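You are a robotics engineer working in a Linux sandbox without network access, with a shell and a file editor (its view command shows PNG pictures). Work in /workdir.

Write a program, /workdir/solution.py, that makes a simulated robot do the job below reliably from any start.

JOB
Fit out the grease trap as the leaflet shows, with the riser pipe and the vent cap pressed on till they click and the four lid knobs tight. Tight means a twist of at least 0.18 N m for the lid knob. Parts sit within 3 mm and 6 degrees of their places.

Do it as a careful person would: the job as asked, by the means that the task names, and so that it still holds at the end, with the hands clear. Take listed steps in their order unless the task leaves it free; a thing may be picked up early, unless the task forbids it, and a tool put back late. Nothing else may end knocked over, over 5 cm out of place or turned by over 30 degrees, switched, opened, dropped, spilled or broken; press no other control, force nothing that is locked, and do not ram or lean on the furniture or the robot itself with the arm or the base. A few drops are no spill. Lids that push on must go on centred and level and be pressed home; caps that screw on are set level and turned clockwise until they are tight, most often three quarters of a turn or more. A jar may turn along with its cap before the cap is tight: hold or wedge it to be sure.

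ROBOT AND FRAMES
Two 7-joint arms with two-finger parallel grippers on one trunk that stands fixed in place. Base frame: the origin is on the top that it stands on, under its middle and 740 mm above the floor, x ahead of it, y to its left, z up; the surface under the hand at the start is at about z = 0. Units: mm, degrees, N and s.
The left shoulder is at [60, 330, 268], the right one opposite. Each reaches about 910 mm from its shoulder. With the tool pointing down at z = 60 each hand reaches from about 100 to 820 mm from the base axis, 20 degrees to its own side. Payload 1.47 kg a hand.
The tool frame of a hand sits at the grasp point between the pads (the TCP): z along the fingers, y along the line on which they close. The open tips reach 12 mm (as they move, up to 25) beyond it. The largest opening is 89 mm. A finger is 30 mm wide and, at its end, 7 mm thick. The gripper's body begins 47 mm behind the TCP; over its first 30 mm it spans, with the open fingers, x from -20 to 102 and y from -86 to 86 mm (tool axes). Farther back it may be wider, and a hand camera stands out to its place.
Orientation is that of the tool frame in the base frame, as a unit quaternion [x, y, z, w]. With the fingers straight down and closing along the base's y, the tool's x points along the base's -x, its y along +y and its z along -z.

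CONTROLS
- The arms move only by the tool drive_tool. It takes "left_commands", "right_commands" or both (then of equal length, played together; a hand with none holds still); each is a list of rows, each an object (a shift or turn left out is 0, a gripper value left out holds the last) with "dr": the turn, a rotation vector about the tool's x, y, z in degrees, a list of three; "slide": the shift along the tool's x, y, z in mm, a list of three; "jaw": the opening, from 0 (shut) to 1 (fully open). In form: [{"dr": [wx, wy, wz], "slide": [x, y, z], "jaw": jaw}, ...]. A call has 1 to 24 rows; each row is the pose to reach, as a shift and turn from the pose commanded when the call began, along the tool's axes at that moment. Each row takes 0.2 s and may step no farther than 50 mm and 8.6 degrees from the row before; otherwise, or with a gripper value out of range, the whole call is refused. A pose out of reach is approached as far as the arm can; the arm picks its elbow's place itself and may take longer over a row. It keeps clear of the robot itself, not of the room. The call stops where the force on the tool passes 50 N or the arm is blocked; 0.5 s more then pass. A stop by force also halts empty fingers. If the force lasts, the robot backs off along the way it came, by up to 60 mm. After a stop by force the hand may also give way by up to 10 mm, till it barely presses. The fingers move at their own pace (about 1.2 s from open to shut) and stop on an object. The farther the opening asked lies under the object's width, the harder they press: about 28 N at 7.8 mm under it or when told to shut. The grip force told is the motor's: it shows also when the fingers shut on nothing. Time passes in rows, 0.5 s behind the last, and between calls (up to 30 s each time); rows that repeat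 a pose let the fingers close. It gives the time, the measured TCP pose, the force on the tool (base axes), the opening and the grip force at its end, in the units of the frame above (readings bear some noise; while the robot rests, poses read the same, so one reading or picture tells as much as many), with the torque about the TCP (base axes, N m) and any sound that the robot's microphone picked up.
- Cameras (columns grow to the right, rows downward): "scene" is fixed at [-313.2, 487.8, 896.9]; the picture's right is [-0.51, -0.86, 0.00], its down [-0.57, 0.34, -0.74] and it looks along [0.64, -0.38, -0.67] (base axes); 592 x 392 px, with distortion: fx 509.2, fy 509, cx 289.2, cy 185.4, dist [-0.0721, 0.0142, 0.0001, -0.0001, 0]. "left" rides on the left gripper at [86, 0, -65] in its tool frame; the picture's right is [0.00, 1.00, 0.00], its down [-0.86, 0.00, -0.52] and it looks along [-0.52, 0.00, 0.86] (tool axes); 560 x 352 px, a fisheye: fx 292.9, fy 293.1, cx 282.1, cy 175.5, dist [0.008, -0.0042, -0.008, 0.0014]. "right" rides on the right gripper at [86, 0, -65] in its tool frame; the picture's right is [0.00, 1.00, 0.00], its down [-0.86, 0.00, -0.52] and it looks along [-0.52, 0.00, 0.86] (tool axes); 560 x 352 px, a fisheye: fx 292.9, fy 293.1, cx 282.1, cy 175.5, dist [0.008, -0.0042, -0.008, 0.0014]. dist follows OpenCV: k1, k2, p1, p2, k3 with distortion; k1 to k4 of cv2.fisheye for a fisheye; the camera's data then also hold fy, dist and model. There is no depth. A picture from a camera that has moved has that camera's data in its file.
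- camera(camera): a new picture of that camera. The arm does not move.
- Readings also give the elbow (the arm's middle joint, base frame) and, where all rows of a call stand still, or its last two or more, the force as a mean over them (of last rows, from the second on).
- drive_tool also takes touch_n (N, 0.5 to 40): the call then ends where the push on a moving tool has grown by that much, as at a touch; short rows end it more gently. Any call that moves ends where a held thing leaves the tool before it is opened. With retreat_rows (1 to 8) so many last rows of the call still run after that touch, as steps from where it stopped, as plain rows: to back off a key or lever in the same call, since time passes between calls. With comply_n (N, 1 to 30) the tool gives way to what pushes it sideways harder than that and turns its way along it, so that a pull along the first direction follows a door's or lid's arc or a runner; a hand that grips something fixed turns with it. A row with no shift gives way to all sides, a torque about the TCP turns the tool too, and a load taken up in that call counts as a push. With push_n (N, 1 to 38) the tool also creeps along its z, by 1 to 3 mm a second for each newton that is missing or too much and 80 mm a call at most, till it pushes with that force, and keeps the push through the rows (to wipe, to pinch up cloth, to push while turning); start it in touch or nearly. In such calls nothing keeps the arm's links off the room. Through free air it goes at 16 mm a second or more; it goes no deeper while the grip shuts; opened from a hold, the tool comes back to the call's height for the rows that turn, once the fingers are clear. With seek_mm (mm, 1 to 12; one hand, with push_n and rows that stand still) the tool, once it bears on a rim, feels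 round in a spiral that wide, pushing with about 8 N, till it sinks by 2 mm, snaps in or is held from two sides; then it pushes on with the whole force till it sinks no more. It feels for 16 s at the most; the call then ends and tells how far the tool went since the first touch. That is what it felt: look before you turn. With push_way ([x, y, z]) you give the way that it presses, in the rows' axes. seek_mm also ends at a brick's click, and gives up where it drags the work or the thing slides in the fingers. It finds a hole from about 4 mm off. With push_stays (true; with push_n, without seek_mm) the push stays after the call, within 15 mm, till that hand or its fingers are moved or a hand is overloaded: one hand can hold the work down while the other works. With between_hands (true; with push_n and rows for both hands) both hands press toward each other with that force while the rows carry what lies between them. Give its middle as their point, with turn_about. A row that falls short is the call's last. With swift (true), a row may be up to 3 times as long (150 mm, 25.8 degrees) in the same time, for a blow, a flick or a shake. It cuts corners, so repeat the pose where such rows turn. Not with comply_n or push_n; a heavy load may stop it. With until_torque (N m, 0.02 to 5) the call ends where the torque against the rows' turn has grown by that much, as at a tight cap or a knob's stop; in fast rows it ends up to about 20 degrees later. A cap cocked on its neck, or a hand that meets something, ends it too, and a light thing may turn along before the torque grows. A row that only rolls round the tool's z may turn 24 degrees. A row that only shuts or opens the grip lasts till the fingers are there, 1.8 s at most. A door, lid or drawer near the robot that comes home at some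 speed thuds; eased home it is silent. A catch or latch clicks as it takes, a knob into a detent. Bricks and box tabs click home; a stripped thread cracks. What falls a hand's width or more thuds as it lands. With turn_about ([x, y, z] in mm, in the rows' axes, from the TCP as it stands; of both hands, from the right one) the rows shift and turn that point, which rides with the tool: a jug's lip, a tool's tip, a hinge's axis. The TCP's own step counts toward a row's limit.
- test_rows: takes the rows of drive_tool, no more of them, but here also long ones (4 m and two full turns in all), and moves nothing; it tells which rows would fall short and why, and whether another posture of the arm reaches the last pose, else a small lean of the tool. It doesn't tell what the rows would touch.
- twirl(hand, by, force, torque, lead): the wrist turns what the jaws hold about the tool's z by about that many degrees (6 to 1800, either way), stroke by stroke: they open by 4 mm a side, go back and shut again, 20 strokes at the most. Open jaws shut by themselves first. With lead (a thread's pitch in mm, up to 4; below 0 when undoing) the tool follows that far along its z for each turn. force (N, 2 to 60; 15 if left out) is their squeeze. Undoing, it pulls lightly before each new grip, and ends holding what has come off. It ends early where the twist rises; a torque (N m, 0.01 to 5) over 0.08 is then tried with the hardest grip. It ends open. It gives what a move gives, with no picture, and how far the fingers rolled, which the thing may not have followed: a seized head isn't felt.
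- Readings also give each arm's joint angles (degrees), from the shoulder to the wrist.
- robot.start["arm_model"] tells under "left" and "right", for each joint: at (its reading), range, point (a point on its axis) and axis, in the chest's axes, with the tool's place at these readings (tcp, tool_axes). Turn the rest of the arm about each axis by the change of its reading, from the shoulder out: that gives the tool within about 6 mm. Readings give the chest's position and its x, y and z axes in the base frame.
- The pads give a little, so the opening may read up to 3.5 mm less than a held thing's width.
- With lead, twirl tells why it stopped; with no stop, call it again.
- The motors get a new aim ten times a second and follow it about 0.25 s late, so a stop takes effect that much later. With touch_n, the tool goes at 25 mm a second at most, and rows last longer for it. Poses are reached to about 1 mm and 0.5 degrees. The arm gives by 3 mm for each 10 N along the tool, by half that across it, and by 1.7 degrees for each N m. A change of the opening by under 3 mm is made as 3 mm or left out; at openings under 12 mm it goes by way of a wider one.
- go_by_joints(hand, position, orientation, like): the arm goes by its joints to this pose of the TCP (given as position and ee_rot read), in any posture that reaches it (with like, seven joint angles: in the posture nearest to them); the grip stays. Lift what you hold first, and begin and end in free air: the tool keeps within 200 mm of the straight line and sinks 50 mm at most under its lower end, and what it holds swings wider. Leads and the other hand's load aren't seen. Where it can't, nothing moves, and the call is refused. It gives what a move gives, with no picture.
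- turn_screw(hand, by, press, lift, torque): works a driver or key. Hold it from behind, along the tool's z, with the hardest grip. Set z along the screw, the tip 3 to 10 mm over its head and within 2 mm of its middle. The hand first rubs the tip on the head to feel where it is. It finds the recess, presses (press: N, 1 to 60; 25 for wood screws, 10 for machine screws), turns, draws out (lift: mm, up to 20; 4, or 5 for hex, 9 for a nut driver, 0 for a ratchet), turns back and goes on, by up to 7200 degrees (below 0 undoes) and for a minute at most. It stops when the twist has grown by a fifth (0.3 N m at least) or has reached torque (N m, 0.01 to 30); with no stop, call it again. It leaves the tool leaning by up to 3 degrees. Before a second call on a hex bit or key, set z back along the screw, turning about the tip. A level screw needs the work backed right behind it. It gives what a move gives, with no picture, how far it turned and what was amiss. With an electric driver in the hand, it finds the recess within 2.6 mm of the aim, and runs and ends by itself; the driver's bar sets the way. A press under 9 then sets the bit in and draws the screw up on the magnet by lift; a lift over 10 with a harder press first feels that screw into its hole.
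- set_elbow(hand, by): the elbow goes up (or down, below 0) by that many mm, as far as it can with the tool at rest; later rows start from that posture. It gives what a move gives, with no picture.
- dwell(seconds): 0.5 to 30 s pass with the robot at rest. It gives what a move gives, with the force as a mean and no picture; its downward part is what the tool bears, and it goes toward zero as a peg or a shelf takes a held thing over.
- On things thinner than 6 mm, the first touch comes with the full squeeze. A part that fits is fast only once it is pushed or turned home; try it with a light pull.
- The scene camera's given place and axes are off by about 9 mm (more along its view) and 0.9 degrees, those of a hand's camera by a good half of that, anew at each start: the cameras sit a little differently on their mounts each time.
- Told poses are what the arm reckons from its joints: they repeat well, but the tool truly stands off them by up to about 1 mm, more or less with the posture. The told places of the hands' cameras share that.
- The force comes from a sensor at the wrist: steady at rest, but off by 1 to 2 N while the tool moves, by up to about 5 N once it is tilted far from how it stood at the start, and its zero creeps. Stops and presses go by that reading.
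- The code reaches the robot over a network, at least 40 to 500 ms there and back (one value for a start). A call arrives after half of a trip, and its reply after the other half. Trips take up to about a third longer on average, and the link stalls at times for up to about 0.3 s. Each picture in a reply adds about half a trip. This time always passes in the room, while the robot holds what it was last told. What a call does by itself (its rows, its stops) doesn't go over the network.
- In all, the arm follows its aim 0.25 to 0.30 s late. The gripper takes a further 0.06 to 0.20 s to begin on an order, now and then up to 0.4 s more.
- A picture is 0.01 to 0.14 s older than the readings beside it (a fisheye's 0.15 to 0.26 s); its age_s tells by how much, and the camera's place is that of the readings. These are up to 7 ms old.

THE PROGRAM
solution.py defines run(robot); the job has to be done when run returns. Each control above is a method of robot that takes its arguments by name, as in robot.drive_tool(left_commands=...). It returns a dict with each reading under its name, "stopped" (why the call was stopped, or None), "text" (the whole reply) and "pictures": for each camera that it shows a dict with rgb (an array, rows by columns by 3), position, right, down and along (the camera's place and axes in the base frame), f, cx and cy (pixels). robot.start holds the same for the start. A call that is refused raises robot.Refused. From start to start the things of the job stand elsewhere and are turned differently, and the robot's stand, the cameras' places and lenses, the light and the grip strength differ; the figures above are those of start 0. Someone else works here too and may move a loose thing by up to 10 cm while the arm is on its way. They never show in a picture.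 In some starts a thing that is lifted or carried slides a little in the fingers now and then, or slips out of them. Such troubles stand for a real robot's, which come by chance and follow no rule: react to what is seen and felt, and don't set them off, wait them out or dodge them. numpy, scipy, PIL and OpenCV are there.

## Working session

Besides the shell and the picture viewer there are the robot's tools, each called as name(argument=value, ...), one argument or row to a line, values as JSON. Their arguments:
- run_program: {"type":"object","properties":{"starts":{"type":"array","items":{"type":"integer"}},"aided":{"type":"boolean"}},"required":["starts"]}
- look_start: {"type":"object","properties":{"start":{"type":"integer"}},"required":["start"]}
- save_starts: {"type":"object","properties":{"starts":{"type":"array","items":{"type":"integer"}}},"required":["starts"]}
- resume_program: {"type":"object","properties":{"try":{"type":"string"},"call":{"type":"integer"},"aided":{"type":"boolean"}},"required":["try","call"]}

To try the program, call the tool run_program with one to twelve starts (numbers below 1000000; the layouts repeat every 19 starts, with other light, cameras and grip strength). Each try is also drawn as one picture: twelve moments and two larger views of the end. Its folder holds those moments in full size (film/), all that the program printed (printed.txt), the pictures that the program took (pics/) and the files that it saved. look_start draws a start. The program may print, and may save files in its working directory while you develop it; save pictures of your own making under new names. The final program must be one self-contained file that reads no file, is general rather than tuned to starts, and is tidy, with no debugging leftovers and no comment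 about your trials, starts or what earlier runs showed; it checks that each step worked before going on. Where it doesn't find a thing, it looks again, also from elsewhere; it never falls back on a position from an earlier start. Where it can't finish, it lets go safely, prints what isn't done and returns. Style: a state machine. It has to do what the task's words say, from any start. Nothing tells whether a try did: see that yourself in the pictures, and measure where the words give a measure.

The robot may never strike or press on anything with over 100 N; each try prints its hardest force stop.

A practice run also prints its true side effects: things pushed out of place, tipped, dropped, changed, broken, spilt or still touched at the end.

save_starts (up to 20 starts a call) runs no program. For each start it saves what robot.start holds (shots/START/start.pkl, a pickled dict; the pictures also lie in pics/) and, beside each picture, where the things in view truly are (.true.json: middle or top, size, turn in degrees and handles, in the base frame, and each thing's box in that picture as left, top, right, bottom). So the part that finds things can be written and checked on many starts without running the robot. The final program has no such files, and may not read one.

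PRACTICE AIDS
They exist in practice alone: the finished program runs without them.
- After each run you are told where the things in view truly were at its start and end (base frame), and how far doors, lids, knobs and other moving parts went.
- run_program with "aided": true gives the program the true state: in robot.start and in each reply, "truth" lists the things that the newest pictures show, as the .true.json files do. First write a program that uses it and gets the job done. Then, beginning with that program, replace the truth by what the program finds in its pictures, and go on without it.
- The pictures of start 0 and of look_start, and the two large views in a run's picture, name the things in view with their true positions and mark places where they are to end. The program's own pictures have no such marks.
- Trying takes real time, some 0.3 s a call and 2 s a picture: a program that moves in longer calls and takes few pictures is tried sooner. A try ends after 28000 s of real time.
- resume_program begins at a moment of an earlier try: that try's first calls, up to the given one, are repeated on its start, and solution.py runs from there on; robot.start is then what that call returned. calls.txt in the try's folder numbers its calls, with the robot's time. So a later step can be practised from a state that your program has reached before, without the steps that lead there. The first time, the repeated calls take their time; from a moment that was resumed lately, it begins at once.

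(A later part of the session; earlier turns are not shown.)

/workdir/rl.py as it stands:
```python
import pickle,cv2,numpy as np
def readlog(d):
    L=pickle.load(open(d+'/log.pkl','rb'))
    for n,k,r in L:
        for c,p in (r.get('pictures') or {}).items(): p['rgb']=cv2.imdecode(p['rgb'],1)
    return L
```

```bash
cd /workdir && cat src/l_eyes.py; cat devrun.py h3.py tr.sh
```

```text
# ---------------------------------------------------------------------------
# Looking
# ---------------------------------------------------------------------------

# Poses of the left hand (x, y, z, yaw, pitch) that show its half of the table; the right one mirrors them.
SURVEYS = (
    [(300, 120, 380, 90, 0), (450, 0, 380, 180, 0), (470, 340, 380, 180, 0), (420, 680, 380, 200, 0),
     (280, 560, 380, 90, -15), (300, 480, 380, 270, -5), (330, 100, 380, 270, -15), (300, 200, 360, 35, -20)],
    [(260, -30, 320, 180, 0), (400, 60, 340, 300, -15), (520, 260, 340, 240, -15), (520, 520, 320, 150, -15),
     (330, 720, 320, 160, -10), (160, 680, 320, 260, 0), (360, 330, 320, 140, 0), (260, 140, 320, 140, 0)],
)
LEAST_SUPPORT, AMPLE_SUPPORT = 0.3, 0.5
FARTHER = 110.0                     # mm; how much farther off a hand looks for a thing that may be elsewhere
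ROUND_PARTS = ("riser", "knob", "cap")


def colour_match(thing, T, views, others):
    """How much of what the views would show of the thing at T has its colour."""
    points, shares = apply(T, thing.model.paint), []
    for view in views:
        seen = points[view.sees(points, others)]
        if len(seen):
            shares.append(sample(view.share(thing.colour), view.project(seen)[None])[0])
    return float(np.concatenate(shares).mean()) if shares else 0.0


def distance(thing, a, b):
    """How far the thing's farthest point lies apart in two poses, its symmetry aside."""
    if thing.name in ROUND_PARTS:
        ends = [(0, 0, 0), 2 * thing.model.middle]
        return float(np.linalg.norm(apply(a, ends) - apply(b, ends), axis=1).max())
    count = PARTS[thing.name].symmetry if thing.name in PARTS else 1
    return float(min(np.linalg.norm(apply(a @ turn(z=360 * k / count), thing.model.skin) - apply(b, thing.model.skin), axis=1).max()
                     for k in range(count)))


class Eyes:
    def __init__(self, mover):
        self.mover, self.planner, self.hands = mover, mover.planner, mover.hands
        self.scene = self.planner.scene
        self.surveys = 0

    @property
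    def free_hands(self):
        return [hand for hand in self.hands if not hand.load]

    def survey(self):
        """Pictures of the whole table, from other places than the last time."""
        views = []
        for hand in sorted(self.free_hands, key=lambda hand: hand.parked):
            for x, y, z, yaw, pitch in SURVEYS[self.surveys % len(SURVEYS)]:
                tool = tool_pose((x, y * hand.arm.side, z), yaw * hand.arm.side, pitch)
                try:
                    for posture in hand.arm.postures(tool)[:1]:
                        self.mover.go(hand, tool, posture)
                        hand.open_to(FULL_OPENING)
                        views.append(hand.look())
                except Setback as why:
                    print(f"A view was left out: {why}")
        self.surveys += 1
        return views

    def settle(self, thing, guesses, views):
        """The best fit that one of the guesses leads to, and its support; it rests as guessed unless the views object."""
        others = self.scene.solids([thing])
        views = best_views(thing.model, guesses[0], views, others, 6)
        if not views:
            return guesses[0], 0.0
        fits = match(thing.model, guesses, views, others, PLANAR)
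        if thing.name in PARTS:
            loose = match(thing.model, [T for T, _ in fits[:2]], views, others, FREE)[0]
            if loose[1] > fits[0][1] + 0.1:
                return loose
        return fits[0]

    def candidates(self, thing, views, masks, region, count):
        """Poses that the thing may have in the views, as (worth, support, pose), the likeliest first."""
        found = []
        for sign in SIGNS[thing.name]:
            for score, place in spot(sign, views, masks, BOARD_TOP / 2 * (thing.name in PARTS), region, count):
                ground = self.scene.ground(place[:3, 3]) * (thing.name in PARTS)
                place = raised(place, ground - place[2, 3])
                T, support = self.settle(thing, [place @ attitude for attitude in sign.attitudes], views)
                found.append((score * support, support, T))
        return sorted(found, key=lambda candidate: -candidate[0])

    def tumbled(self, thing, views, region):
        """The like for a thing that may lean or lie any way; it is found by its colour in space."""
        others, found = self.scene.solids([thing]), []
        for cloud in colour_clouds(thing.colour, views, others, region, 2) if thing.colour in VIVID else ():
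            guesses = tumbled_poses(thing.model, cloud, views, others)
            for T, support in match(thing.model, guesses, views, others, TUMBLING)[:1]:
                found.append((0.6 * support * colour_match(thing, T, views, others), support - 0.08, T))
        return found

    def take_stock(self):
        """Surveys the table, calibrates the cameras and notes where everything seems to be."""
        views = self.survey()
        for hand in self.hands:
            own = [view for view in views if view.camera is hand.camera]
            if len(own) < 4:
                raise Setback(f"the {hand.name} camera has too few views")
            calibrate(hand.camera, own)
        self.scene.map_table(views)
        masks = [view.clear_pixels(STAND) for view in views]
        for name, count in STOCK.items():
            things = self.scene.named(name)
            found = self.candidates(things[0], views, masks, self.scene.table, 2 * count)
            for thing, (worth, support, T) in zip(things, found):
                trace('stock', thing, (round(worth, 2), round(support, 2)), T=T)
                if worth > 0.1:
                    self.note(thing, T, best_views(thing.model, T, views, self.scene.solids(), 6))
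                    masks = [mask * view.clear_pixels(thing.solids) for mask, view in zip(masks, views)]
        self.scene.racks = [box(10, 54, (0, 25)).moved(thing.pose) for thing in self.scene.things
                            if thing.name in SLOT_X and thing.pose is not None]

    def look_at(self, thing, count=2, farther=0.0):
        views = []
        for _ in range(4):
            hand, vantages = self.planner.vantages(thing, self.free_hands, count - len(views), farther)
            try:
                for tool, posture in vantages:
                    self.mover.go(hand, tool, posture)
                    if farther:
                        hand.open_to(FULL_OPENING)
                    views.append(hand.look())
                break
            except Setback as why:
                print(f"A view was left out: {why}")
        return views

    def inspect(self, thing):
        """Looks closely where the thing is thought to be, and around; tells whether it was found."""
        farther = FARTHER * thing.lost
        for _ in range(3):
            views = self.look_at(thing, 2 + bool(farther), farther)
            T = self.find_in(thing, views, 150 + farther) if views else None
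            if T is None:
                if farther:
                    return False
                farther = FARTHER
                continue
            before = thing.centre
            self.note(thing, T, views)
            if farther:
                self.review(self.scene.neighbours(thing), views)
            if np.linalg.norm(thing.centre - before) < 35 and not farther:
                break
            farther = 0.0
        return True

    def review(self, things, views):
        """Notes where things now lie that the views show to have been disturbed."""
        for thing in things:
            if self.refit(thing, views, PLANAR * 0.1) is None:
                T = self.find_in(thing, views, 130)
                if T is not None:
                    self.note(thing, T, views)

    def find_in(self, thing, views, radius):
        """The thing's pose in the views, within radius of where it is thought to be, or None."""
        others = self.scene.solids([thing])
        masks = [view.clear_pixels(others) for view in views]
        near = np.linalg.norm(plane_grid(0, CELL)[..., :2] - thing.centre[:2], axis=-1) < radius
        found = self.candidates(thing, views, masks, self.scene.table & near, 2)
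        guesses = [thing.pose]
        if thing.lost and thing.name in PARTS and self.scene.tank.pose is not None:
            guesses += [self.scene.tank.pose @ raised(seat, height) for seat in self.scene.free_seats(thing)
                        for height in (0, thing.part.slack)]
        for guess in guesses:
            T, support = self.settle(thing, [guess], views)
            found.append((0.6 * support * colour_match(thing, T, views, others), support, T))
        if thing.lost or max(support for _, support, _ in found) < AMPLE_SUPPORT:
            found += self.tumbled(thing, views, self.scene.table & near)
        trace('inspect', thing, [(round(w, 2), round(s, 2)) for w, s, _ in found], T=max(found, key=lambda candidate: candidate[0])[2])
        found = [(support, T) for worth, support, T in found if worth > 0.15 and support > LEAST_SUPPORT]
        return max(found, key=lambda fit: fit[0])[1] if found else None

    def search(self, thing):
        """Looks over the whole table for the thing, and closely at each likely place."""
        for _ in SURVEYS:
            views = self.survey()
            others = self.scene.solids([thing])
            masks = [view.clear_pixels(others) for view in views]
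            places = [T for worth, _, T in self.candidates(thing, views, masks, self.scene.table, 4)[:4] if worth > 0.06]
            if thing.colour in VIVID:
                clouds = colour_clouds(thing.colour, views, others, self.scene.table, 2)
                places[1:1] = [pose(cloud.mean(axis=0) - thing.model.middle) for cloud in clouds]
            for T in places:
                thing.pose, thing.certainty, thing.lost = T, 0.0, True
                if self.inspect(thing):
                    return True
        thing.pose = None
        return False

    def note(self, thing, T, views):
        """Takes a fitted pose into the scene; the views also tell which way round the thing lies."""
        if thing.name == "riser" or thing.model.marks:
            others = self.scene.solids([thing])
            if thing.name == "riser":
                axis, reversal, evidence = 2, END_FOR_END, socket_evidence(T, views, others)
            else:
                axis, reversal, evidence = 0, HALF_TURN, mark_evidence(thing.model, T, views, others)
            agreement = 0.0 if thing.pose is None else T[:3, axis] @ thing.pose[:3, axis]
            certainty = min(thing.certainty, 4) * np.sign(agreement) * (abs(agreement) > 0.8) + evidence
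            T, thing.certainty = T @ reversal if certainty < 0 else T, abs(certainty)
            trace('way', thing, (round(evidence, 1), round(thing.certainty, 1)), T=T)
        self.scene.put(thing, T)
        thing.lost = False

    def refit(self, thing, views, freedom):
        """The thing's pose refined in the views, or None where they don't show it there."""
        others = self.scene.solids([thing])
        T, support = fit_pose(thing.model, thing.pose, views, freedom, (8, 5, 3, 2, 2), others)
        colour = colour_match(thing, T, views, others)
        trace('refit', thing, (round(support, 2), round(colour, 2), round(distance(thing, T, thing.pose), 1)), T=T)
        return T if support > LEAST_SUPPORT and colour > 0.4 else None

    def refit_tank(self, views):
        T = self.refit(self.scene.tank, views, PLANAR)
        if T is None:
            raise TankMoved("the tank is no longer where it was")
        self.scene.put(self.scene.tank, T)

    def refit_load(self, hand, view):
        """Measures how the load sits in the fingers, where it may have slid down or swung."""
        bare = View(view.camera, view.rgb, view.tool, view.opening)
        spin = 0 if hand.load.name in ROUND_PARTS else 1
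        pads = view.tool @ shift(z=12)

        def best(guesses, freedom):
            return max((fit_pose(hand.load.model, T, [bare], freedom, (7, 4, 2.5, 2), axes=view.tool[:3, :3]) for T in guesses),
                       key=lambda fit: fit[1])

        slid = best([raised(view.tool @ hand.load_pose, -drop) for drop in (0, 4, 8, 12, 16)], (1.5, 1, 5, 0, 0, spin))
        swung = best([pads @ turn(y=angle) @ inv(pads) @ slid[0] for angle in (0, -4, 4, -9, 9, -16, 16)], (5, 1, 5, spin, 5, spin))
        T, support = swung if swung[1] > slid[1] + 0.09 else slid
        trace('load', hand.load, [(round(s, 2), (np.r_[(inv(view.tool) @ P @ pose(hand.load.model.middle))[:3, 3] - (hand.load_pose @ pose(hand.load.model.middle))[:3, 3], rotvec(inv(view.tool) @ P @ inv(hand.load_pose))]).round(1).tolist()) for P, s in (slid, swung)], T=T)
        if support > LEAST_SUPPORT:
            hand.load_pose = inv(view.tool) @ T


import os, time, traceback, builtins
def print(*a):
    with open('trace.txt','a') as f: builtins.print(*a,file=f)
    if not str(a[0]).startswith(('  ','[')): builtins.print(*a)
_G = {}
NM = {'grease trap tank':'tank','inlet baffle':'inlet baffle','outlet baffle':'outlet baffle','strainer basket':'basket','trap lid':'lid','riser pipe':'riser','lid knob':'knob','vent cap':'cap','leaflet':'leaflet'}
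def _last(key):
    for n,k,r in reversed(_G['robot']._log):
        if r.get(key) is not None: return r[key]
def trace(tag, who, info='', T=None):
    rb=_G.get('robot')
    if rb is None: return
    calls=_G.get('base',0)+sum(1 for n,k,r in rb._log if n not in('start','note'))
    if tag=='state':
        print('[%d t%.0f cpu%.0f] %s %s'%(calls,_last('time_s'),time.process_time(),who.state.name,who.thing.name if who.thing else ''))
        if _G.get('save',True):
            hs=[who]+who.hands
            for h in hs: h.robot=None
            _G.setdefault('cps',{})[calls]=_pickle.dumps(_plain(who))
            for h in hs: h.robot=rb
        if who.state.name==_G.get('stop'): who.state=State.FINISH
        return
    if tag=='plan':
        p=who; print('   plan',p.thing.name,p.hand.name,'lean',p.grip.lean,'w',p.grip.width,'cost %.1f (%.1f %.1f)'%(p.cost,p.pick.cost,p.place.cost),'op',p.pick.opening,p.place.opening,'seat+%d'%p.release if p.seat is not None else 'spot',p.goal[:3,3].round(),'tilt %d'%tilt(p.goal)); return
    extra=''
    if tag in('twirl','twist'):
        yaw=lambda:[(t['yaw'],t['centre'][2]) for t in (_last('truth') or []) if 'knob' in t['name'] and np.linalg.norm(who.tool[:2,3]-t['centre'][:2])<15]
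        extra=str(yaw())
        if tag=='twist':
            if not _G.get('probe'): return
            who.open_to(0); ms=[]
            for k in range(8):
                who.drive([{'dr':[0,0,0.75]},{'dr':[0,0,1.5]}]); ms.append(round(who.moment[2],2))
            extra+=' %s mean %.2f then %s'%(ms,np.mean(ms[2:]),yaw())
    if T is not None:
        name=who.name.replace('closed ',''); C=apply(T,MODELS[name].middle); extra='at %s t%.1f'%(C.round(1),tilt(T))
        tr=[t for t in (_last('truth') or []) if NM.get(t['name'])==name]
        if tr:
            t=min(tr,key=lambda t:np.linalg.norm(C-t['centre'])); extra+=' err %s true t%s'%((C-t['centre']).round(1),t['tilt'])
            if name not in ROUND_PARTS: extra+=' dyaw %.1f'%wrap(bearing(T)-t['yaw'],180 if name not in('tank','lid') else 360)
    print('   %d'%calls,tag,who.name,str(info).replace('np.float64',''),extra)
def _plain(job):
    sc=job.scene; idx=lambda t: None if t not in sc.things else sc.things.index(t)
    tr=job.transfer
    return dict(things=[dict(vars(t),model=t.name) for t in sc.things],scene={k:v for k,v in vars(sc).items() if k in('table','bare')},
        solids={k:[(s.frame,s.half,s.round) for s in getattr(sc,k)] for k in('boards','racks','clutter')},
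        hands=[dict({k:v for k,v in vars(h).items() if k not in('robot','arm','camera','load')},load=idx(h.load),mount=h.camera.mount,gains=h.camera.gains) for h in job.hands],
        job={k:v for k,v in vars(job).items() if isinstance(v,(int,float,str,bool))},state=job.state.name,thing=idx(job.thing),surveys=job.eyes.surveys,
        transfer=tr and dict(thing=idx(tr.thing),hand=job.hands.index(tr.hand),grip=vars(tr.grip),pick=vars(tr.pick),place=vars(tr.place),seat=tr.seat,release=tr.release))
def _restore(job,d):
    sc=job.scene; th=lambda i: None if i is None else sc.things[i]
    sc.things=sc.things[:len(d['things'])]
    for t,v in zip(sc.things,d['things']): vars(t).update({k:x for k,x in v.items() if k!='clicked'},model=MODELS[v['model']])
    vars(sc).update(d['scene']); vars(sc).update({k:[Solid(*s) for s in v] for k,v in d['solids'].items()})
    for h,v in zip(job.hands,d['hands']):
        v=dict(v); h.camera.mount,h.camera.gains=v.pop('mount'),v.pop('gains'); vars(h).update(v,load=th(v['load']))
    vars(job).update(d['job']); job.state=State[d['state']]; job.thing=th(d['thing']); job.eyes.surveys=d['surveys']; t=d['transfer']
    job.transfer=t and Transfer(th(t.get('thing',d['thing'])),job.hands[t['hand']],Grip(**t['grip']),Reach(**t['pick']),Reach(**t['place']),t['seat'],t.get('release',0))
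def run(robot):
    np.set_printoptions(suppress=True,precision=2,linewidth=170)
    rb=_G['robot']=Logged(robot); cfg=eval(open('/workdir/cfg.txt').read()); _G.update(cfg)
    try:
        if cfg.get('resume'):
            d,call=cfg['resume']; _G['base']=call; first=_pickle.load(open(f'/workdir/runs/{d}/first.pkl','rb')); rb.start=first
            open('base.txt','w').write(str(call))
            _G['cps']={k:v for k,v in _pickle.load(open(f'/workdir/runs/{d}/cps.pkl','rb')).items() if k<=call}
        _pickle.dump(rb.start,open('first.pkl','wb'))
        job=Job(rb)
        if cfg.get('resume'): _restore(job,_pickle.loads(_G['cps'][call]))
        if cfg.get('hook'): exec(open('/workdir/'+cfg['hook']).read(),dict(globals(),job=job,rb=rb))
        else: job.run()
    except Exception: traceback.print_exc(); print(traceback.format_exc())
    finally:
        rb.save(); _pickle.dump(_G.get('cps',{}),open('cps.pkl','wb'))
# practice only: drops parts on purpose. cfg drops={name:(low,high) share of the way}
def setup(job,rb):
    rng=np.random.default_rng(int(abs(rb.start['left_position'][0]*10+rb.start['pictures']['left']['f']*1000))+_G.get('seed',0))
    todo=dict(_G['drops']); go=job.mover.go; fin=job.finish; choose=job.choose
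    def truth(name): return [(t['centre'],t['yaw'],t['tilt']) for t in _last('truth') or [] if NM.get(t['name'])==name]
    def go2(hand,goal,posture):
        if not(hand.load and hand.load.name in todo): return go(hand,goal,posture)
        share=rng.uniform(*todo.pop(hand.load.name))
        for o in job.hands:
            if o is not hand: job.mover.park(o)
        route=[hand.joints]+next(job.planner.routes(hand,posture)); path=np.vstack([np.linspace(a,b,20) for a,b in zip(route,route[1:])])
        T=hand.arm.forward(path)[0]; s=np.r_[0,np.cumsum(np.linalg.norm(np.diff(T[:,:3,3],axis=0),axis=1))]; k=int(np.searchsorted(s,min(share,1)*s[-1]-1e-6))
        if share>=1: go(hand,goal,posture)
        elif s[k]>15: go(hand,T[k],path[k])
        v=(T[min(k+1,len(T)-1)]-T[k])[:3,3]; v=unit(v*(1,1,0))*20@hand.aim[:3,:3]*(share<1); j=(hand.opening+12)/FULL_OPENING
        hand.drive([{'slide':list(v*(i+1)),'jaw':j} for i in range(3)]); hand.open_to(0); hand.rest()
        print('DROPPED',hand.load.name,'share %.2f'%share,hand.tool[:3,3].round()); raise Setback('dropped on purpose')
    def fin2():
        if job.thing and not job.thing.done and job.thing.name!=_G['until']:
            print('GAVE UP',job.thing.name,truth(job.thing.name)); job.thing.done=True
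            for h in job.hands: job.put_straight_down(h)
            return State.CHOOSE
        return fin()
    def choose2():
        if job.thing and job.thing.done: print('DONE',job.thing.name,truth(job.thing.name),'setbacks',job.setbacks,'plans',job.plans)
        s=choose(); return State.FINISH if job.thing.name==_G['until'] else s
    job.mover.go=go2; job.finish=fin2; job.choose=choose2
setup(job,rb); job.run()
# tr.sh dir from to [extra filter]
awk -v a=$2 -v b=$3 '{n=$1; gsub(/\[/,"",n); if (n+0>0) c=n+0; if (c>=a && c<=b) print}' /workdir/runs/$1/trace.txt | sed 's/array//g; s/ true t/ T/; s/  */ /g' | cut -c1-${W:-190} | grep -v "${4:-zzzz}"
```

```bash
cd /workdir && grep -n "DROPPED\|DONE\|GAVE\|Setback" runs/028_start69/trace.txt | head -50; grep -n "outlet" runs/028_start69/trace.txt | grep "^\S*\[" | head -50
```

```text
60:DONE riser [([220.0, -90.0, 80.0], -34.0, 0)] setbacks 0 plans 2
69:DROPPED inlet baffle share 0.18 [443. 209. 293.]
70:Setback in INSERT: dropped on purpose
72:Setback in RECOVER: the inlet baffle slipped out of the fingers
107:DONE inlet baffle [([355.0, -93.0, 62.0], -1.0, 0)] setbacks 2 plans 3
116:DROPPED outlet baffle share 0.28 [401. 113. 297.]
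117:Setback in INSERT: dropped on purpose
119:Setback in RECOVER: the outlet baffle slipped out of the fingers
161:Setback in PLAN: the knob is no longer where it was
190:Setback in INSERT: the outlet baffle did not go in
203:Setback in INSERT: the outlet baffle did not go in
217:Setback in INSERT: the outlet baffle did not go in
230:Setback in INSERT: the outlet baffle did not go in
243:Setback in INSERT: the outlet baffle did not go in
256:Setback in INSERT: the outlet baffle did not go in
284:DONE outlet baffle [([260.0, -92.0, 60.0], -1.0, 0)] setbacks 9 plans 7
293:DROPPED basket share 0.44 [436.  15. 299.]
294:Setback in INSERT: dropped on purpose
296:Setback in RECOVER: the basket slipped out of the fingers
311:Setback in PICK: the hand met something above the basket
319:Setback in PICK: the hand met something above the basket
327:Setback in PICK: the hand met something above the basket
335:Setback in PICK: the hand met something above the basket
354:Setback in PICK: the hand met something above the basket
362:Setback in PICK: the hand met something above the basket
371:Setback in PICK: the fingers did not get the basket properly
379:Setback in PICK: the hand met something above the basket
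398:Setback in PICK: the hand met something above the basket
400:GAVE UP basket [([268.0, 153.0, 41.0], -130.0, 90)]
402:DONE basket [([268.0, 153.0, 41.0], -130.0, 90)] setbacks 11 plans 12
108:[224 t463 cpu96] LOCATE outlet baffle
110:[230 t472 cpu98] PLAN outlet baffle
112:[230 t472 cpu99] PICK outlet baffle
115:[240 t493 cpu99] INSERT outlet baffle
118:[244 t500 cpu99] RECOVER outlet baffle
120:[244 t500 cpu99] RECOVER outlet baffle
121:[244 t500 cpu99] LOCATE outlet baffle
130:[260 t538 cpu114] PLAN outlet baffle
131:[260 t538 cpu119] DRAG outlet baffle
134:[269 t571 cpu119] LOCATE outlet baffle
143:[285 t605 cpu132] PLAN outlet baffle
144:[285 t605 cpu137] DRAG outlet baffle
147:[294 t634 cpu137] LOCATE outlet baffle
158:[310 t670 cpu153] PLAN outlet baffle
162:[325 t694 cpu157] RECOVER outlet baffle
163:[325 t694 cpu157] LOCATE outlet baffle
165:[331 t703 cpu161] PLAN outlet baffle
167:[331 t703 cpu162] PICK outlet baffle
170:[341 t730 cpu162] SET_DOWN outlet baffle
173:[350 t752 cpu162] LOCATE outlet baffle
175:[356 t762 cpu166] PLAN outlet baffle
177:[356 t762 cpu166] PICK outlet baffle
180:[366 t787 cpu166] INSERT outlet baffle
191:[380 t808 cpu167] RECOVER outlet baffle
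193:[382 t810 cpu167] INSERT outlet baffle
204:[395 t828 cpu167] RECOVER outlet baffle
206:[397 t830 cpu167] INSERT outlet baffle
218:[413 t851 cpu167] RECOVER outlet baffle
220:[415 t853 cpu168] INSERT outlet baffle
231:[428 t871 cpu168] RECOVER outlet baffle
233:[430 t873 cpu168] INSERT outlet baffle
244:[443 t891 cpu168] RECOVER outlet baffle
246:[445 t893 cpu168] INSERT outlet baffle
257:[458 t911 cpu169] RECOVER outlet baffle
259:[460 t913 cpu169] SET_DOWN outlet baffle
262:[469 t934 cpu169] LOCATE outlet baffle
264:[475 t945 cpu173] PLAN outlet baffle
266:[475 t945 cpu173] PICK outlet baffle
269:[485 t972 cpu173] INSERT outlet baffle
279:[503 t1002 cpu174] VERIFY outlet baffle
283:[509 t1013 cpu175] CHOOSE outlet baffle
```

```bash
cd /workdir && W=230 sed -n 121,283p runs/028_start69/trace.txt | sed 's/array//g; s/ true t/ T/; s/  */ /g' | cut -c1-240
```

```text
[244 t500 cpu99] LOCATE outlet baffle
 254 inspect outlet baffle [(0.3, 0.34), (0.11, 0.16), (0.05, 0.13), (0.0, 0.08), (0.0, 0.36), (0.0, 0.31), (0.31, 0.49)] at [347.9 49.3 22. ] t106.2 err [-0.1 0.3 -1. ] T106 dyaw 26.1
 254 refit knob (0.02, 0.0, 3.0) at [431.2 73.7 10. ] t0.0 err [98.2 1.7 -2. ] T55
 254 inspect knob [(0.07, 0.2), (0.05, 0.15), (0.0, 0.04)] at [378.9 113.7 13.5] t90.0 err [45.9 41.7 1.5] T55
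 254 refit knob (0.0, 0.0, 0.0) at [347.7 72.9 10. ] t0.0 err [14.7 0.9 -2. ] T55
 254 inspect knob [(0.07, 0.2), (0.05, 0.15), (0.0, 0.0)] at [378.9 113.7 13.5] t90.0 err [45.9 41.7 1.5] T55
 254 refit basket (0.6, 0.99, 0.5) at [416. 195.9 58.5] t0.0 err [-0. -0.1 -0.5] T0 dyaw -0.1
 254 refit cap (0.74, 0.98, 0.5) at [297. 247. 17.3] t0.0 err [-0. -0. -0.7] T0
 260 inspect outlet baffle [(0.41, 0.47), (0.08, 0.16), (0.04, 0.13), (0.26, 0.48), (0.26, 0.4)] at [407.1 -5.7 6.8] t87.8 err [ 59.1 -54.7 -16.2] T106 dyaw 26.5
[260 t538 cpu114] PLAN outlet baffle
[260 t538 cpu119] DRAG outlet baffle
 260 drag left (([326.42, 68.15, 71.54]), 0, ([17.22, 41.57, 0. ])) 
 266 dragged left (([345.3, 107.9, 47.3]), ([-1.1, -2.7, 7.9]), '') 
[269 t571 cpu119] LOCATE outlet baffle
 279 inspect outlet baffle [(0.53, 0.59), (0.05, 0.1), (0.03, 0.13), (0.32, 0.58), (0.0, 0.18), (0.0, 0.18), (0.32, 0.51)] at [364.5 73.9 16. ] t104.0 err [-0.5 -0.1 -1. ] T103 dyaw 0.4
 279 refit knob (0.05, 0.06, 1.1) at [433. 74.9 10. ] t0.0 err [ 77. -28.1 -2. ] T13
 279 inspect knob [(0.1, 0.39), (0.0, 0.05)] at [327.1 106.3 13.5] t90.0 err [-28.9 3.3 1.5] T13
 279 refit knob (0.01, 0.0, 0.1) at [347.8 72.9 10. ] t0.0 err [ -8.2 -30.1 -2. ] T13
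 279 inspect knob [(0.1, 0.39), (0.04, 0.15), (0.0, 0.02)] at [327.1 106.3 13.5] t90.0 err [-28.9 3.3 1.5] T13
 279 refit basket (0.62, 0.97, 0.6) at [415.9 195.7 58.5] t0.0 err [-0.1 -0.3 -0.5] T0 dyaw -0.2
 279 refit cap (0.76, 0.98, 0.7) at [297. 246.7 17.3] t0.0 err [-0. -0.3 -0.7] T0
 285 inspect outlet baffle [(0.33, 0.36), (0.05, 0.1), (0.05, 0.15), (0.27, 0.48), (0.28, 0.41)] at [364.2 73.3 4. ] t87.1 err [ -0.8 -0.7 -13. ] T103 dyaw 0.7
[285 t605 cpu132] PLAN outlet baffle
[285 t605 cpu137] DRAG outlet baffle
 285 drag left (([315.88, 72.58, 55.74]), 0, ([ 0., 45., 0.])) 
 291 dragged left (([317.8, 114.9, 38. ]), ([-0.8, -3.9, 7.3]), '') 
[294 t634 cpu137] LOCATE outlet baffle
 304 inspect outlet baffle [(0.42, 0.48), (0.08, 0.15), (0.05, 0.14), (0.04, 0.17), (0.0, 0.24), (0.0, 0.25), (0.0, 0.21), (0.33, 0.51)] at [365.8 100.8 4. ] t87.1 err [ -2.2 0.8 -14. ] T105 dyaw 0.5
 304 refit basket (0.28, 0.84, 7.1) at [419.2 199.1 58.5] t0.0 err [ -0.8 -14.9 -0.5] T0 dyaw 3.0
 304 inspect basket [(0.42, 0.63), (0.13, 0.26)] at [419.4 213.4 58.5] t0.0 err [-0.6 -0.6 -0.5] T0 dyaw -0.3
 304 refit knob (0.05, 0.74, 3.7) at [350.1 70. 10. ] t0.0 err [-15.9 -51. -2. ] T15
 304 inspect knob [(0.11, 0.28), (0.03, 0.07)] at [303.6 111.9 18. ] t180.0 err [-62.4 -9.1 6. ] T15
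 304 refit knob (0.09, 0.04, 8.5) at [424.5 76.6 10. ] t0.0 err [ 58.5 -44.4 -2. ] T15
 304 inspect knob [(0.0, 0.11)] at [422.2 75.7 10. ] t0.0 err [ 56.2 -45.3 -2. ] T15
 304 refit cap (0.18, 0.66, 6.5) at [302.2 250.5 17.3] t0.0 err [ 0.2 -11.5 -0.7] T0
 304 inspect cap [(0.67, 0.78), (0.45, 0.77)] at [302.1 261.5 17.2] t0.0 err [ 0.1 -0.5 -0.8] T0
 310 inspect outlet baffle [(0.34, 0.39), (0.06, 0.1), (0.29, 0.5), (0.29, 0.42)] at [368. 102.1 4. ] t87.1 err [ 0. 2.1 -14. ] T105 dyaw -0.9
[310 t670 cpu153] PLAN outlet baffle
 316 inspect knob [(0.0, 0.07)] at [431.7 77.5 10. ] t0.0 err [ 65.7 -43.5 -2. ] T15
 325 inspect knob [(0.0, 0.09)] at [430.9 78.3 10. ] t0.0 err [ 64.9 -42.7 -2. ] T15
Setback in PLAN: the knob is no longer where it was
[325 t694 cpu157] RECOVER outlet baffle
[325 t694 cpu157] LOCATE outlet baffle
 331 inspect outlet baffle [(0.36, 0.41), (0.03, 0.07), (0.28, 0.49), (0.28, 0.41)] at [367.9 102.2 4. ] t87.1 err [ -0.1 2.2 -14. ] T105 dyaw -0.8
[331 t703 cpu161] PLAN outlet baffle
 plan outlet baffle left lean 120 w 54 cost 21.6 (5.4 4.2) op 73 65 spot [639. 373. 2.] tilt 87
[331 t703 cpu162] PICK outlet baffle
 336 refit outlet baffle (0.5, 0.77, 1.9) at [368.3 99.9 17.9] t105.3 err [ 0.3 -0.1 -0.1] T105 dyaw 0.2
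 339 gripped left 56.0 
[341 t730 cpu162] SET_DOWN outlet baffle
 345 load outlet baffle [(0.59, [-0.2, 0.1, -0.3, -0.0, -0.0, -0.7]), (0.66, [-0.3, -0.2, -0.2, -0.4, -0.3, -0.8])] at [604. 408.2 189.5] t86.9 err [-1. -0.8 0.5] T86 dyaw 2.8
 347 set down left 0.3 
[350 t752 cpu162] LOCATE outlet baffle
 356 inspect outlet baffle [(0.37, 0.43), (0.07, 0.18), (0.06, 0.22), (0.26, 0.43), (0.29, 0.4)] at [605.7 407.8 4. ] t87.1 err [ 0.7 -1.2 0. ] T87 dyaw 0.3
[356 t762 cpu166] PLAN outlet baffle
 plan outlet baffle left lean 45 w 54 cost 20.7 (4.3 3.9) op 73 65 seat+0 [260. -91. 13.] tilt 0
[356 t762 cpu166] PICK outlet baffle
 361 refit outlet baffle (0.5, 1.0, 0.7) at [605.7 407.2 4.3] t87.1 err [ 0.7 -1.8 0.3] T87 dyaw 0.2
 364 gripped left 56.0 
[366 t787 cpu166] INSERT outlet baffle
 370 load outlet baffle [(0.52, [-2.2, -1.0, 2.7, 0.0, -0.0, -0.2]), (0.58, [-1.8, -0.7, 2.3, 0.3, -1.6, -0.3])] at [256.2 -90.3 234. ] t0.1 err [-3.8 0.7 -1. ] T0 dyaw -0.0
 370 refit tank (0.61, 1.0, 1.2) at [310. -92.4 67. ] t0.0 err [ 0. -0.4 0. ] T0 dyaw 0.2
 374 load outlet baffle [(0.49, [0.0, -0.2, 0.1, -0.0, 0.0, -0.4]), (0.58, [-1.5, -0.7, 0.2, -0.5, -8.5, -0.3])] at [259.9 -90.9 179.3] t0.4 err [-3.1 1.1 -1.7] T0 dyaw 0.2
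 374 refit tank (0.7, 1.0, 1.9) at [311.2 -92.6 67. ] t0.0 err [ 1.2 -0.6 0. ] T0 dyaw -0.1
 376 inserted left ((100.1), ([-1.9, -0.7, 2.8])) 
 378 load outlet baffle [(0.53, [0.1, 0.1, -0.2, -0.0, -0.0, 0.0]), (0.59, [-1.5, -0.3, 0.0, -0.5, -8.5, 0.0])] at [261.5 -91.1 160.6] t0.3 err [-3.5 0.9 -1.4] T1 dyaw -0.4
 378 refit tank (0.63, 1.0, 2.1) at [313.2 -92.9 67. ] t0.0 err [ 3.2 -0.9 0. ] T0 dyaw -0.1
 379 eased left ((99.1), ([-1. , -1.3, 9. ])) 
 380 eased left ((99.1), ([-0.9, -1.4, 9.3])) 
Setback in INSERT: the outlet baffle did not go in
[380 t808 cpu167] RECOVER outlet baffle
 plan outlet baffle left lean 45 w 54 cost 20.6 (4.3 3.8) op 73 65 seat+0 [263. -92. 13.] tilt 0
[382 t810 cpu167] INSERT outlet baffle
 385 load outlet baffle [(0.53, [-0.6, -0.3, 0.5, 0.0, 0.0, 0.1]), (0.59, [1.3, 1.0, -1.5, -0.1, -3.2, 0.0])] at [262.4 -91.2 233.9] t0.1 err [-3.6 1.8 -1.1] T0 dyaw -0.4
 385 refit tank (0.61, 1.0, 4.1) at [310.3 -92. 67. ] t0.0 err [ 0.3 -0. 0. ] T0 dyaw 0.3
 389 load outlet baffle [(0.48, [0.4, 0.2, -0.3, 0.0, 0.0, -0.1]), (0.54, [-3.1, -0.6, 1.3, -0.3, -9.8, -0.1])] at [260.1 -91.3 179.1] t0.2 err [-3.9 1.7 -1.9] T0 dyaw 0.2
 389 refit tank (0.67, 1.0, 2.7) at [311.9 -92.6 67. ] t0.0 err [ 1.9 -0.6 0. ] T0 dyaw -0.1
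 391 inserted left ((99.2), ([-1.6, -1.9, 4.7])) 
 393 load outlet baffle [(0.49, [0.1, 0.4, -0.2, 0.0, -0.0, 0.2]), (0.56, [-1.1, 0.1, -0.4, 0.0, -8.8, 0.1])] at [262.1 -91.5 159.6] t0.2 err [-2.9 0.5 -1.4] T0 dyaw 0.0
 393 refit tank (0.65, 1.0, 2.1) at [313.7 -93.1 67. ] t0.0 err [ 3.7 -1.1 0. ] T0 dyaw -0.0
 394 eased left ((99.1), ([-1. , 0.1, 8.1])) 
 395 eased left ((99.1), ([-1.1, 0.1, 8.3])) 
Setback in INSERT: the outlet baffle did not go in
[395 t828 cpu167] RECOVER outlet baffle
 plan outlet baffle left lean 45 w 54 cost 20.7 (4.3 3.9) op 73 65 seat+0 [264. -92. 13.] tilt 0
[397 t830 cpu167] INSERT outlet baffle
 400 load outlet baffle [(0.53, [-0.5, -0.5, 0.5, -0.0, 0.0, -0.1]), (0.58, [1.2, 0.6, -1.3, -0.4, -2.9, -0.2])] at [262.9 -92. 234.2] t0.3 err [-4.1 1. -1.8] T1 dyaw -0.0
 400 refit tank (0.63, 1.0, 3.8) at [310.4 -92.5 67. ] t0.0 err [ 0.4 -0.5 0. ] T0 dyaw 0.2
 404 load outlet baffle [(0.48, [0.4, 0.2, -0.4, 0.0, -0.0, -0.0]), (0.58, [-0.9, -0.2, -0.6, -0.1, -8.6, -0.0])] at [259.8 -91.4 180.3] t8.6 err [-4.2 1.6 -0.7] T0 dyaw -0.6
 404 refit tank (0.67, 1.0, 1.1) at [310. -92.6 67. ] t0.0 err [-0. -0.6 0. ] T0 dyaw -0.1
 406 inserted left ((101.5), ([-1.5, -1.2, 3.1])) 
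 408 load outlet baffle [(0.47, [-0.4, 0.6, 0.3, -0.0, 0.0, -0.6]), (0.57, [3.6, 1.3, -2.1, -1.0, 7.2, -1.2])] at [264.8 -92.9 161.3] t7.2 err [-0.2 0.1 -1.7] T8 dyaw 1.6
 408 refit tank (0.7, 1.0, 2.1) at [312. -93. 67.] t0.0 err [ 2. -1. 0.] T0 dyaw -0.1
 411 inserted left ((98.8), ([-1.5, -1.9, 3.7])) 
 412 eased left ((97.4), ([-1.3, -4. , 9. ])) 
 413 eased left ((97.4), ([-1.2, -3.9, 9. ])) 
Setback in INSERT: the outlet baffle did not go in
[413 t851 cpu167] RECOVER outlet baffle
 plan outlet baffle left lean 45 w 54 cost 20.7 (4.3 3.9) op 73 65 seat+0 [264. -92. 13.] tilt 0
[415 t853 cpu168] INSERT outlet baffle
 418 load outlet baffle [(0.6, [-1.8, 1.1, 1.3, 0.0, 0.0, 0.6]), (0.6, [-1.0, 0.9, 0.5, 0.0, -1.4, 0.8])] at [265.1 -94. 234.3] t1.5 err [-2.9 -1. -1.7] T0 dyaw 1.3
 418 refit tank (0.61, 1.0, 3.1) at [309.6 -92.3 67. ] t0.0 err [-0.4 -0.3 0. ] T0 dyaw 0.1
 422 load outlet baffle [(0.53, [1.6, -1.5, -1.4, -0.0, -0.0, -0.9]), (0.54, [1.6, -1.9, -1.4, -0.3, -0.2, -1.2])] at [261.8 -89.9 179.1] t0.4 err [-0.2 0.1 -1.9] T1 dyaw 1.7
 422 refit tank (0.71, 1.0, 2.2) at [310.7 -92.9 67. ] t0.0 err [ 0.7 -0.9 0. ] T0 dyaw -0.2
 424 inserted left ((98.7), ([-1.5, -2.2, 3.7])) 
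 426 load outlet baffle [(0.57, [0.1, -0.4, -0.3, -0.0, 0.0, -0.3]), (0.56, [-0.0, -0.1, -0.1, -0.0, -0.4, -0.1])] at [260.8 -91.6 159. ] t0.4 err [-0.2 0.4 -1. ] T1 dyaw 2.2
 426 refit tank (0.65, 1.0, 2.8) at [313.4 -93.1 67. ] t0.0 err [ 3.4 -1.1 0. ] T0 dyaw -0.1
 427 eased left ((97.2), ([-1.4, -3.5, 8.5])) 
 428 eased left ((97.0), ([-1.2, -3. , 9.3])) 
Setback in INSERT: the outlet baffle did not go in
[428 t871 cpu168] RECOVER outlet baffle
 plan outlet baffle left lean 45 w 54 cost 20.1 (4.3 3.3) op 73 65 seat+0 [263. -92. 13.] tilt 0
[430 t873 cpu168] INSERT outlet baffle
 433 load outlet baffle [(0.52, [-0.9, 0.8, 0.9, 0.0, 0.0, 0.2]), (0.56, [-0.7, 0.9, 0.7, 0.5, -1.9, 1.1])] at [262.2 -92.7 234.1] t0.0 err [-0.8 0.3 -1.9] T1 dyaw 1.6
 433 refit tank (0.6, 1.0, 3.7) at [310.4 -92.3 67. ] t0.0 err [ 0.4 -0.3 0. ] T0 dyaw 0.1
 437 load outlet baffle [(0.54, [0.9, -0.6, -0.9, 0.0, 0.0, -0.2]), (0.54, [1.1, -0.5, -1.0, -0.0, -0.9, -0.1])] at [261.9 -91. 179.1] t0.1 err [-0.1 0. -1.9] T1 dyaw 2.3
 437 refit tank (0.66, 1.0, 3.2) at [312. -92.9 67. ] t0.0 err [ 2. -0.9 0. ] T0 dyaw -0.4
 439 inserted left ((98.8), ([-2. , -1.8, 4.6])) 
 441 load outlet baffle [(0.58, [-0.1, -0.4, -0.1, -0.0, -0.0, -0.3]), (0.58, [-0.5, 0.4, 0.2, 0.5, -0.9, 0.5])] at [262.3 -91.4 159.2] t0.4 err [ 0.3 0.6 -0.8] T1 dyaw 2.0
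 441 refit tank (0.65, 1.0, 3.2) at [309.6 -92.7 67. ] t0.0 err [-0.4 -0.7 0. ] T0 dyaw -0.0
 442 eased left ((97.6), ([-1.6, -3.9, 8.8])) 
 443 eased left ((97.6), ([-1.5, -4.1, 9.3])) 
Setback in INSERT: the outlet baffle did not go in
[443 t891 cpu168] RECOVER outlet baffle
 plan outlet baffle left lean 45 w 54 cost 20.1 (4.3 3.3) op 73 65 seat+0 [260. -92. 13.] tilt 0
[445 t893 cpu168] INSERT outlet baffle
 448 load outlet baffle [(0.56, [0.0, -0.1, 0.0, 0.0, 0.0, -0.1]), (0.56, [-0.5, 0.7, 0.5, 0.7, -2.0, 1.1])] at [259.5 -91.4 234.1] t0.1 err [ 0.5 0.6 -1.9] T1 dyaw 2.0
 448 refit tank (0.61, 1.0, 0.6) at [310. -92.4 67. ] t0.0 err [ 0. -0.4 0. ] T0 dyaw 0.0
 452 load outlet baffle [(0.56, [-0.0, 0.1, 0.0, 0.0, 0.0, 0.1]), (0.56, [0.0, -0.0, 0.0, -0.2, -0.1, -0.1])] at [260. -91.3 179.1] t0.1 err [ 0. 0.7 -1.9] T1 dyaw 2.1
 452 refit tank (0.6, 1.0, 3.2) at [311.3 -93.2 67. ] t0.0 err [ 1.3 -1.2 0. ] T0 dyaw -0.6
 454 inserted left ((100.5), ([-1.9, -2. , 3.2])) 
 456 load outlet baffle [(0.58, [0.1, -0.2, -0.3, 0.0, 0.0, -0.4]), (0.59, [0.0, -0.2, -0.3, 0.1, 0.4, -0.3])] at [261.5 -91.7 161. ] t0.3 err [ 0.5 0.3 -2. ] T1 dyaw 2.9
 456 refit tank (0.65, 1.0, 3.1) at [313.4 -93. 67. ] t0.0 err [ 3.4 -1. 0. ] T0 dyaw -0.1
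 457 eased left ((96.7), ([-1.8, -3.2, 7.5])) 
 458 eased left ((96.7), ([-1.2, -4.1, 8.2])) 
Setback in INSERT: the outlet baffle did not go in
[458 t911 cpu169] RECOVER outlet baffle
 plan outlet baffle left lean 45 w 54 cost 22.0 (4.3 5.2) op 73 65 spot [642. 375. 1.] tilt 85
[460 t913 cpu169] SET_DOWN outlet baffle
 464 load outlet baffle [(0.52, [-0.3, 0.2, 0.4, -0.0, 0.0, 0.2]), (0.54, [-2.5, -0.1, 0.4, 0.2, -9.3, 0.8])] at [606.9 409.1 192.5] t85.7 err [ 1.9 -0.9 -0.5] T87 dyaw 9.1
 466 set down left -0.1 
[469 t934 cpu169] LOCATE outlet baffle
 475 inspect outlet baffle [(0.41, 0.47), (0.07, 0.17), (0.06, 0.23), (0.29, 0.48), (0.32, 0.45)] at [605.5 409. 4. ] t87.1 err [ 0.5 -1. 0. ] T87 dyaw -0.1
[475 t945 cpu173] PLAN outlet baffle
 plan outlet baffle left lean -45 w 54 cost 18.7 (6.7 3.5) op 73 65 seat+0 [263. -92. 13.] tilt 0
[475 t945 cpu173] PICK outlet baffle
 480 refit outlet baffle (0.34, 1.0, 1.2) at [606.4 409.2 4.1] t85.7 err [ 1.4 -0.8 0.1] T87 dyaw -0.0
 483 gripped left 56.0 
[485 t972 cpu173] INSERT outlet baffle
 489 load outlet baffle [(0.63, [1.1, 0.8, 0.0, -0.0, 0.0, 2.4]), (0.71, [1.0, 0.6, -0.1, -1.4, -0.3, 1.4])] at [262.9 -90.7 234.7] t1.5 err [-0.1 0.3 -0.3] T1 dyaw -0.0
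 489 refit tank (0.8, 1.0, 3.9) at [310.4 -91.3 67. ] t0.0 err [0.4 0.7 0. ] T0 dyaw 0.0
 493 load outlet baffle [(0.67, [0.5, 0.7, -0.6, -0.0, -0.0, 0.3]), (0.74, [0.4, 0.3, -0.7, -1.6, -0.3, -1.2])] at [259.9 -89.7 179.9] t0.2 err [-0.1 1.3 0.9] T2 dyaw -0.1
 493 refit tank (0.78, 1.0, 0.6) at [310.3 -91.5 67. ] t0.0 err [0.3 0.5 0. ] T0 dyaw -0.1
 495 inserted left ((32.6), ([-1.9, -1.8, 3.1])) 
 497 load outlet baffle [(0.66, [-0.8, -0.5, 0.8, 0.0, 0.0, -0.1]), (0.74, [0.2, -0.8, 1.9, -1.4, 1.8, -1.3])] at [260.4 -90.4 91.7] t0.1 err [ 0.4 0.6 -0.3] T2 dyaw -0.0
 497 refit tank (0.58, 1.0, 0.2) at [310.4 -91.3 67. ] t0.0 err [0.4 0.7 0. ] T0 dyaw -0.1
 498 eased left ((12.6), ([-2. , -2.1, 3.2])) 
 499 eased left ((0.3), ([-2.6, 0.2, 8.6])) 
[503 t1002 cpu174] VERIFY outlet baffle
 509 refit tank (0.6, 1.0, 1.2) at [310.4 -92.3 67. ] t0.0 err [ 0.4 -0.3 0. ] T0 dyaw -0.2
 509 refit outlet baffle (0.54, 0.96, 1.8) at [259.7 -92.3 60.1] t0.7 err [-0.3 -0.3 0.1] T0 dyaw -0.2
 509 verify outlet baffle (([-0.73, -1.11, -0.2 ]), 0.7, 0.0) 
[509 t1013 cpu175] CHOOSE outlet baffle
```

```bash
cd /workdir && cat pics.py && python3 pics.py 028_start69 366 380
```

```text
import sys,cv2,numpy as np,os
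from rl import readlog
d=sys.argv[1]; L=[x for x in readlog('runs/'+d) if x[0]!='note']
base=int(open(f'runs/{d}/base.txt').read()) if os.path.exists(f'runs/{d}/base.txt') else 0
a,b=int(sys.argv[2]),int(sys.argv[3]); ims=[]
for i,(n,k,r) in enumerate(L):
    if a<=i+base<=b and n=='camera':
        im=list(r['pictures'].values())[0]['rgb'][...,::-1].copy(); cv2.putText(im,str(i+base),(5,20),0,0.6,(0,255,255),2); ims.append(im)
ims=ims[:6]
if len(ims)%2: ims.append(0*ims[0])
cv2.imwrite('v.png',np.vstack([np.hstack(ims[i:i+2]) for i in range(0,len(ims),2)]))
```

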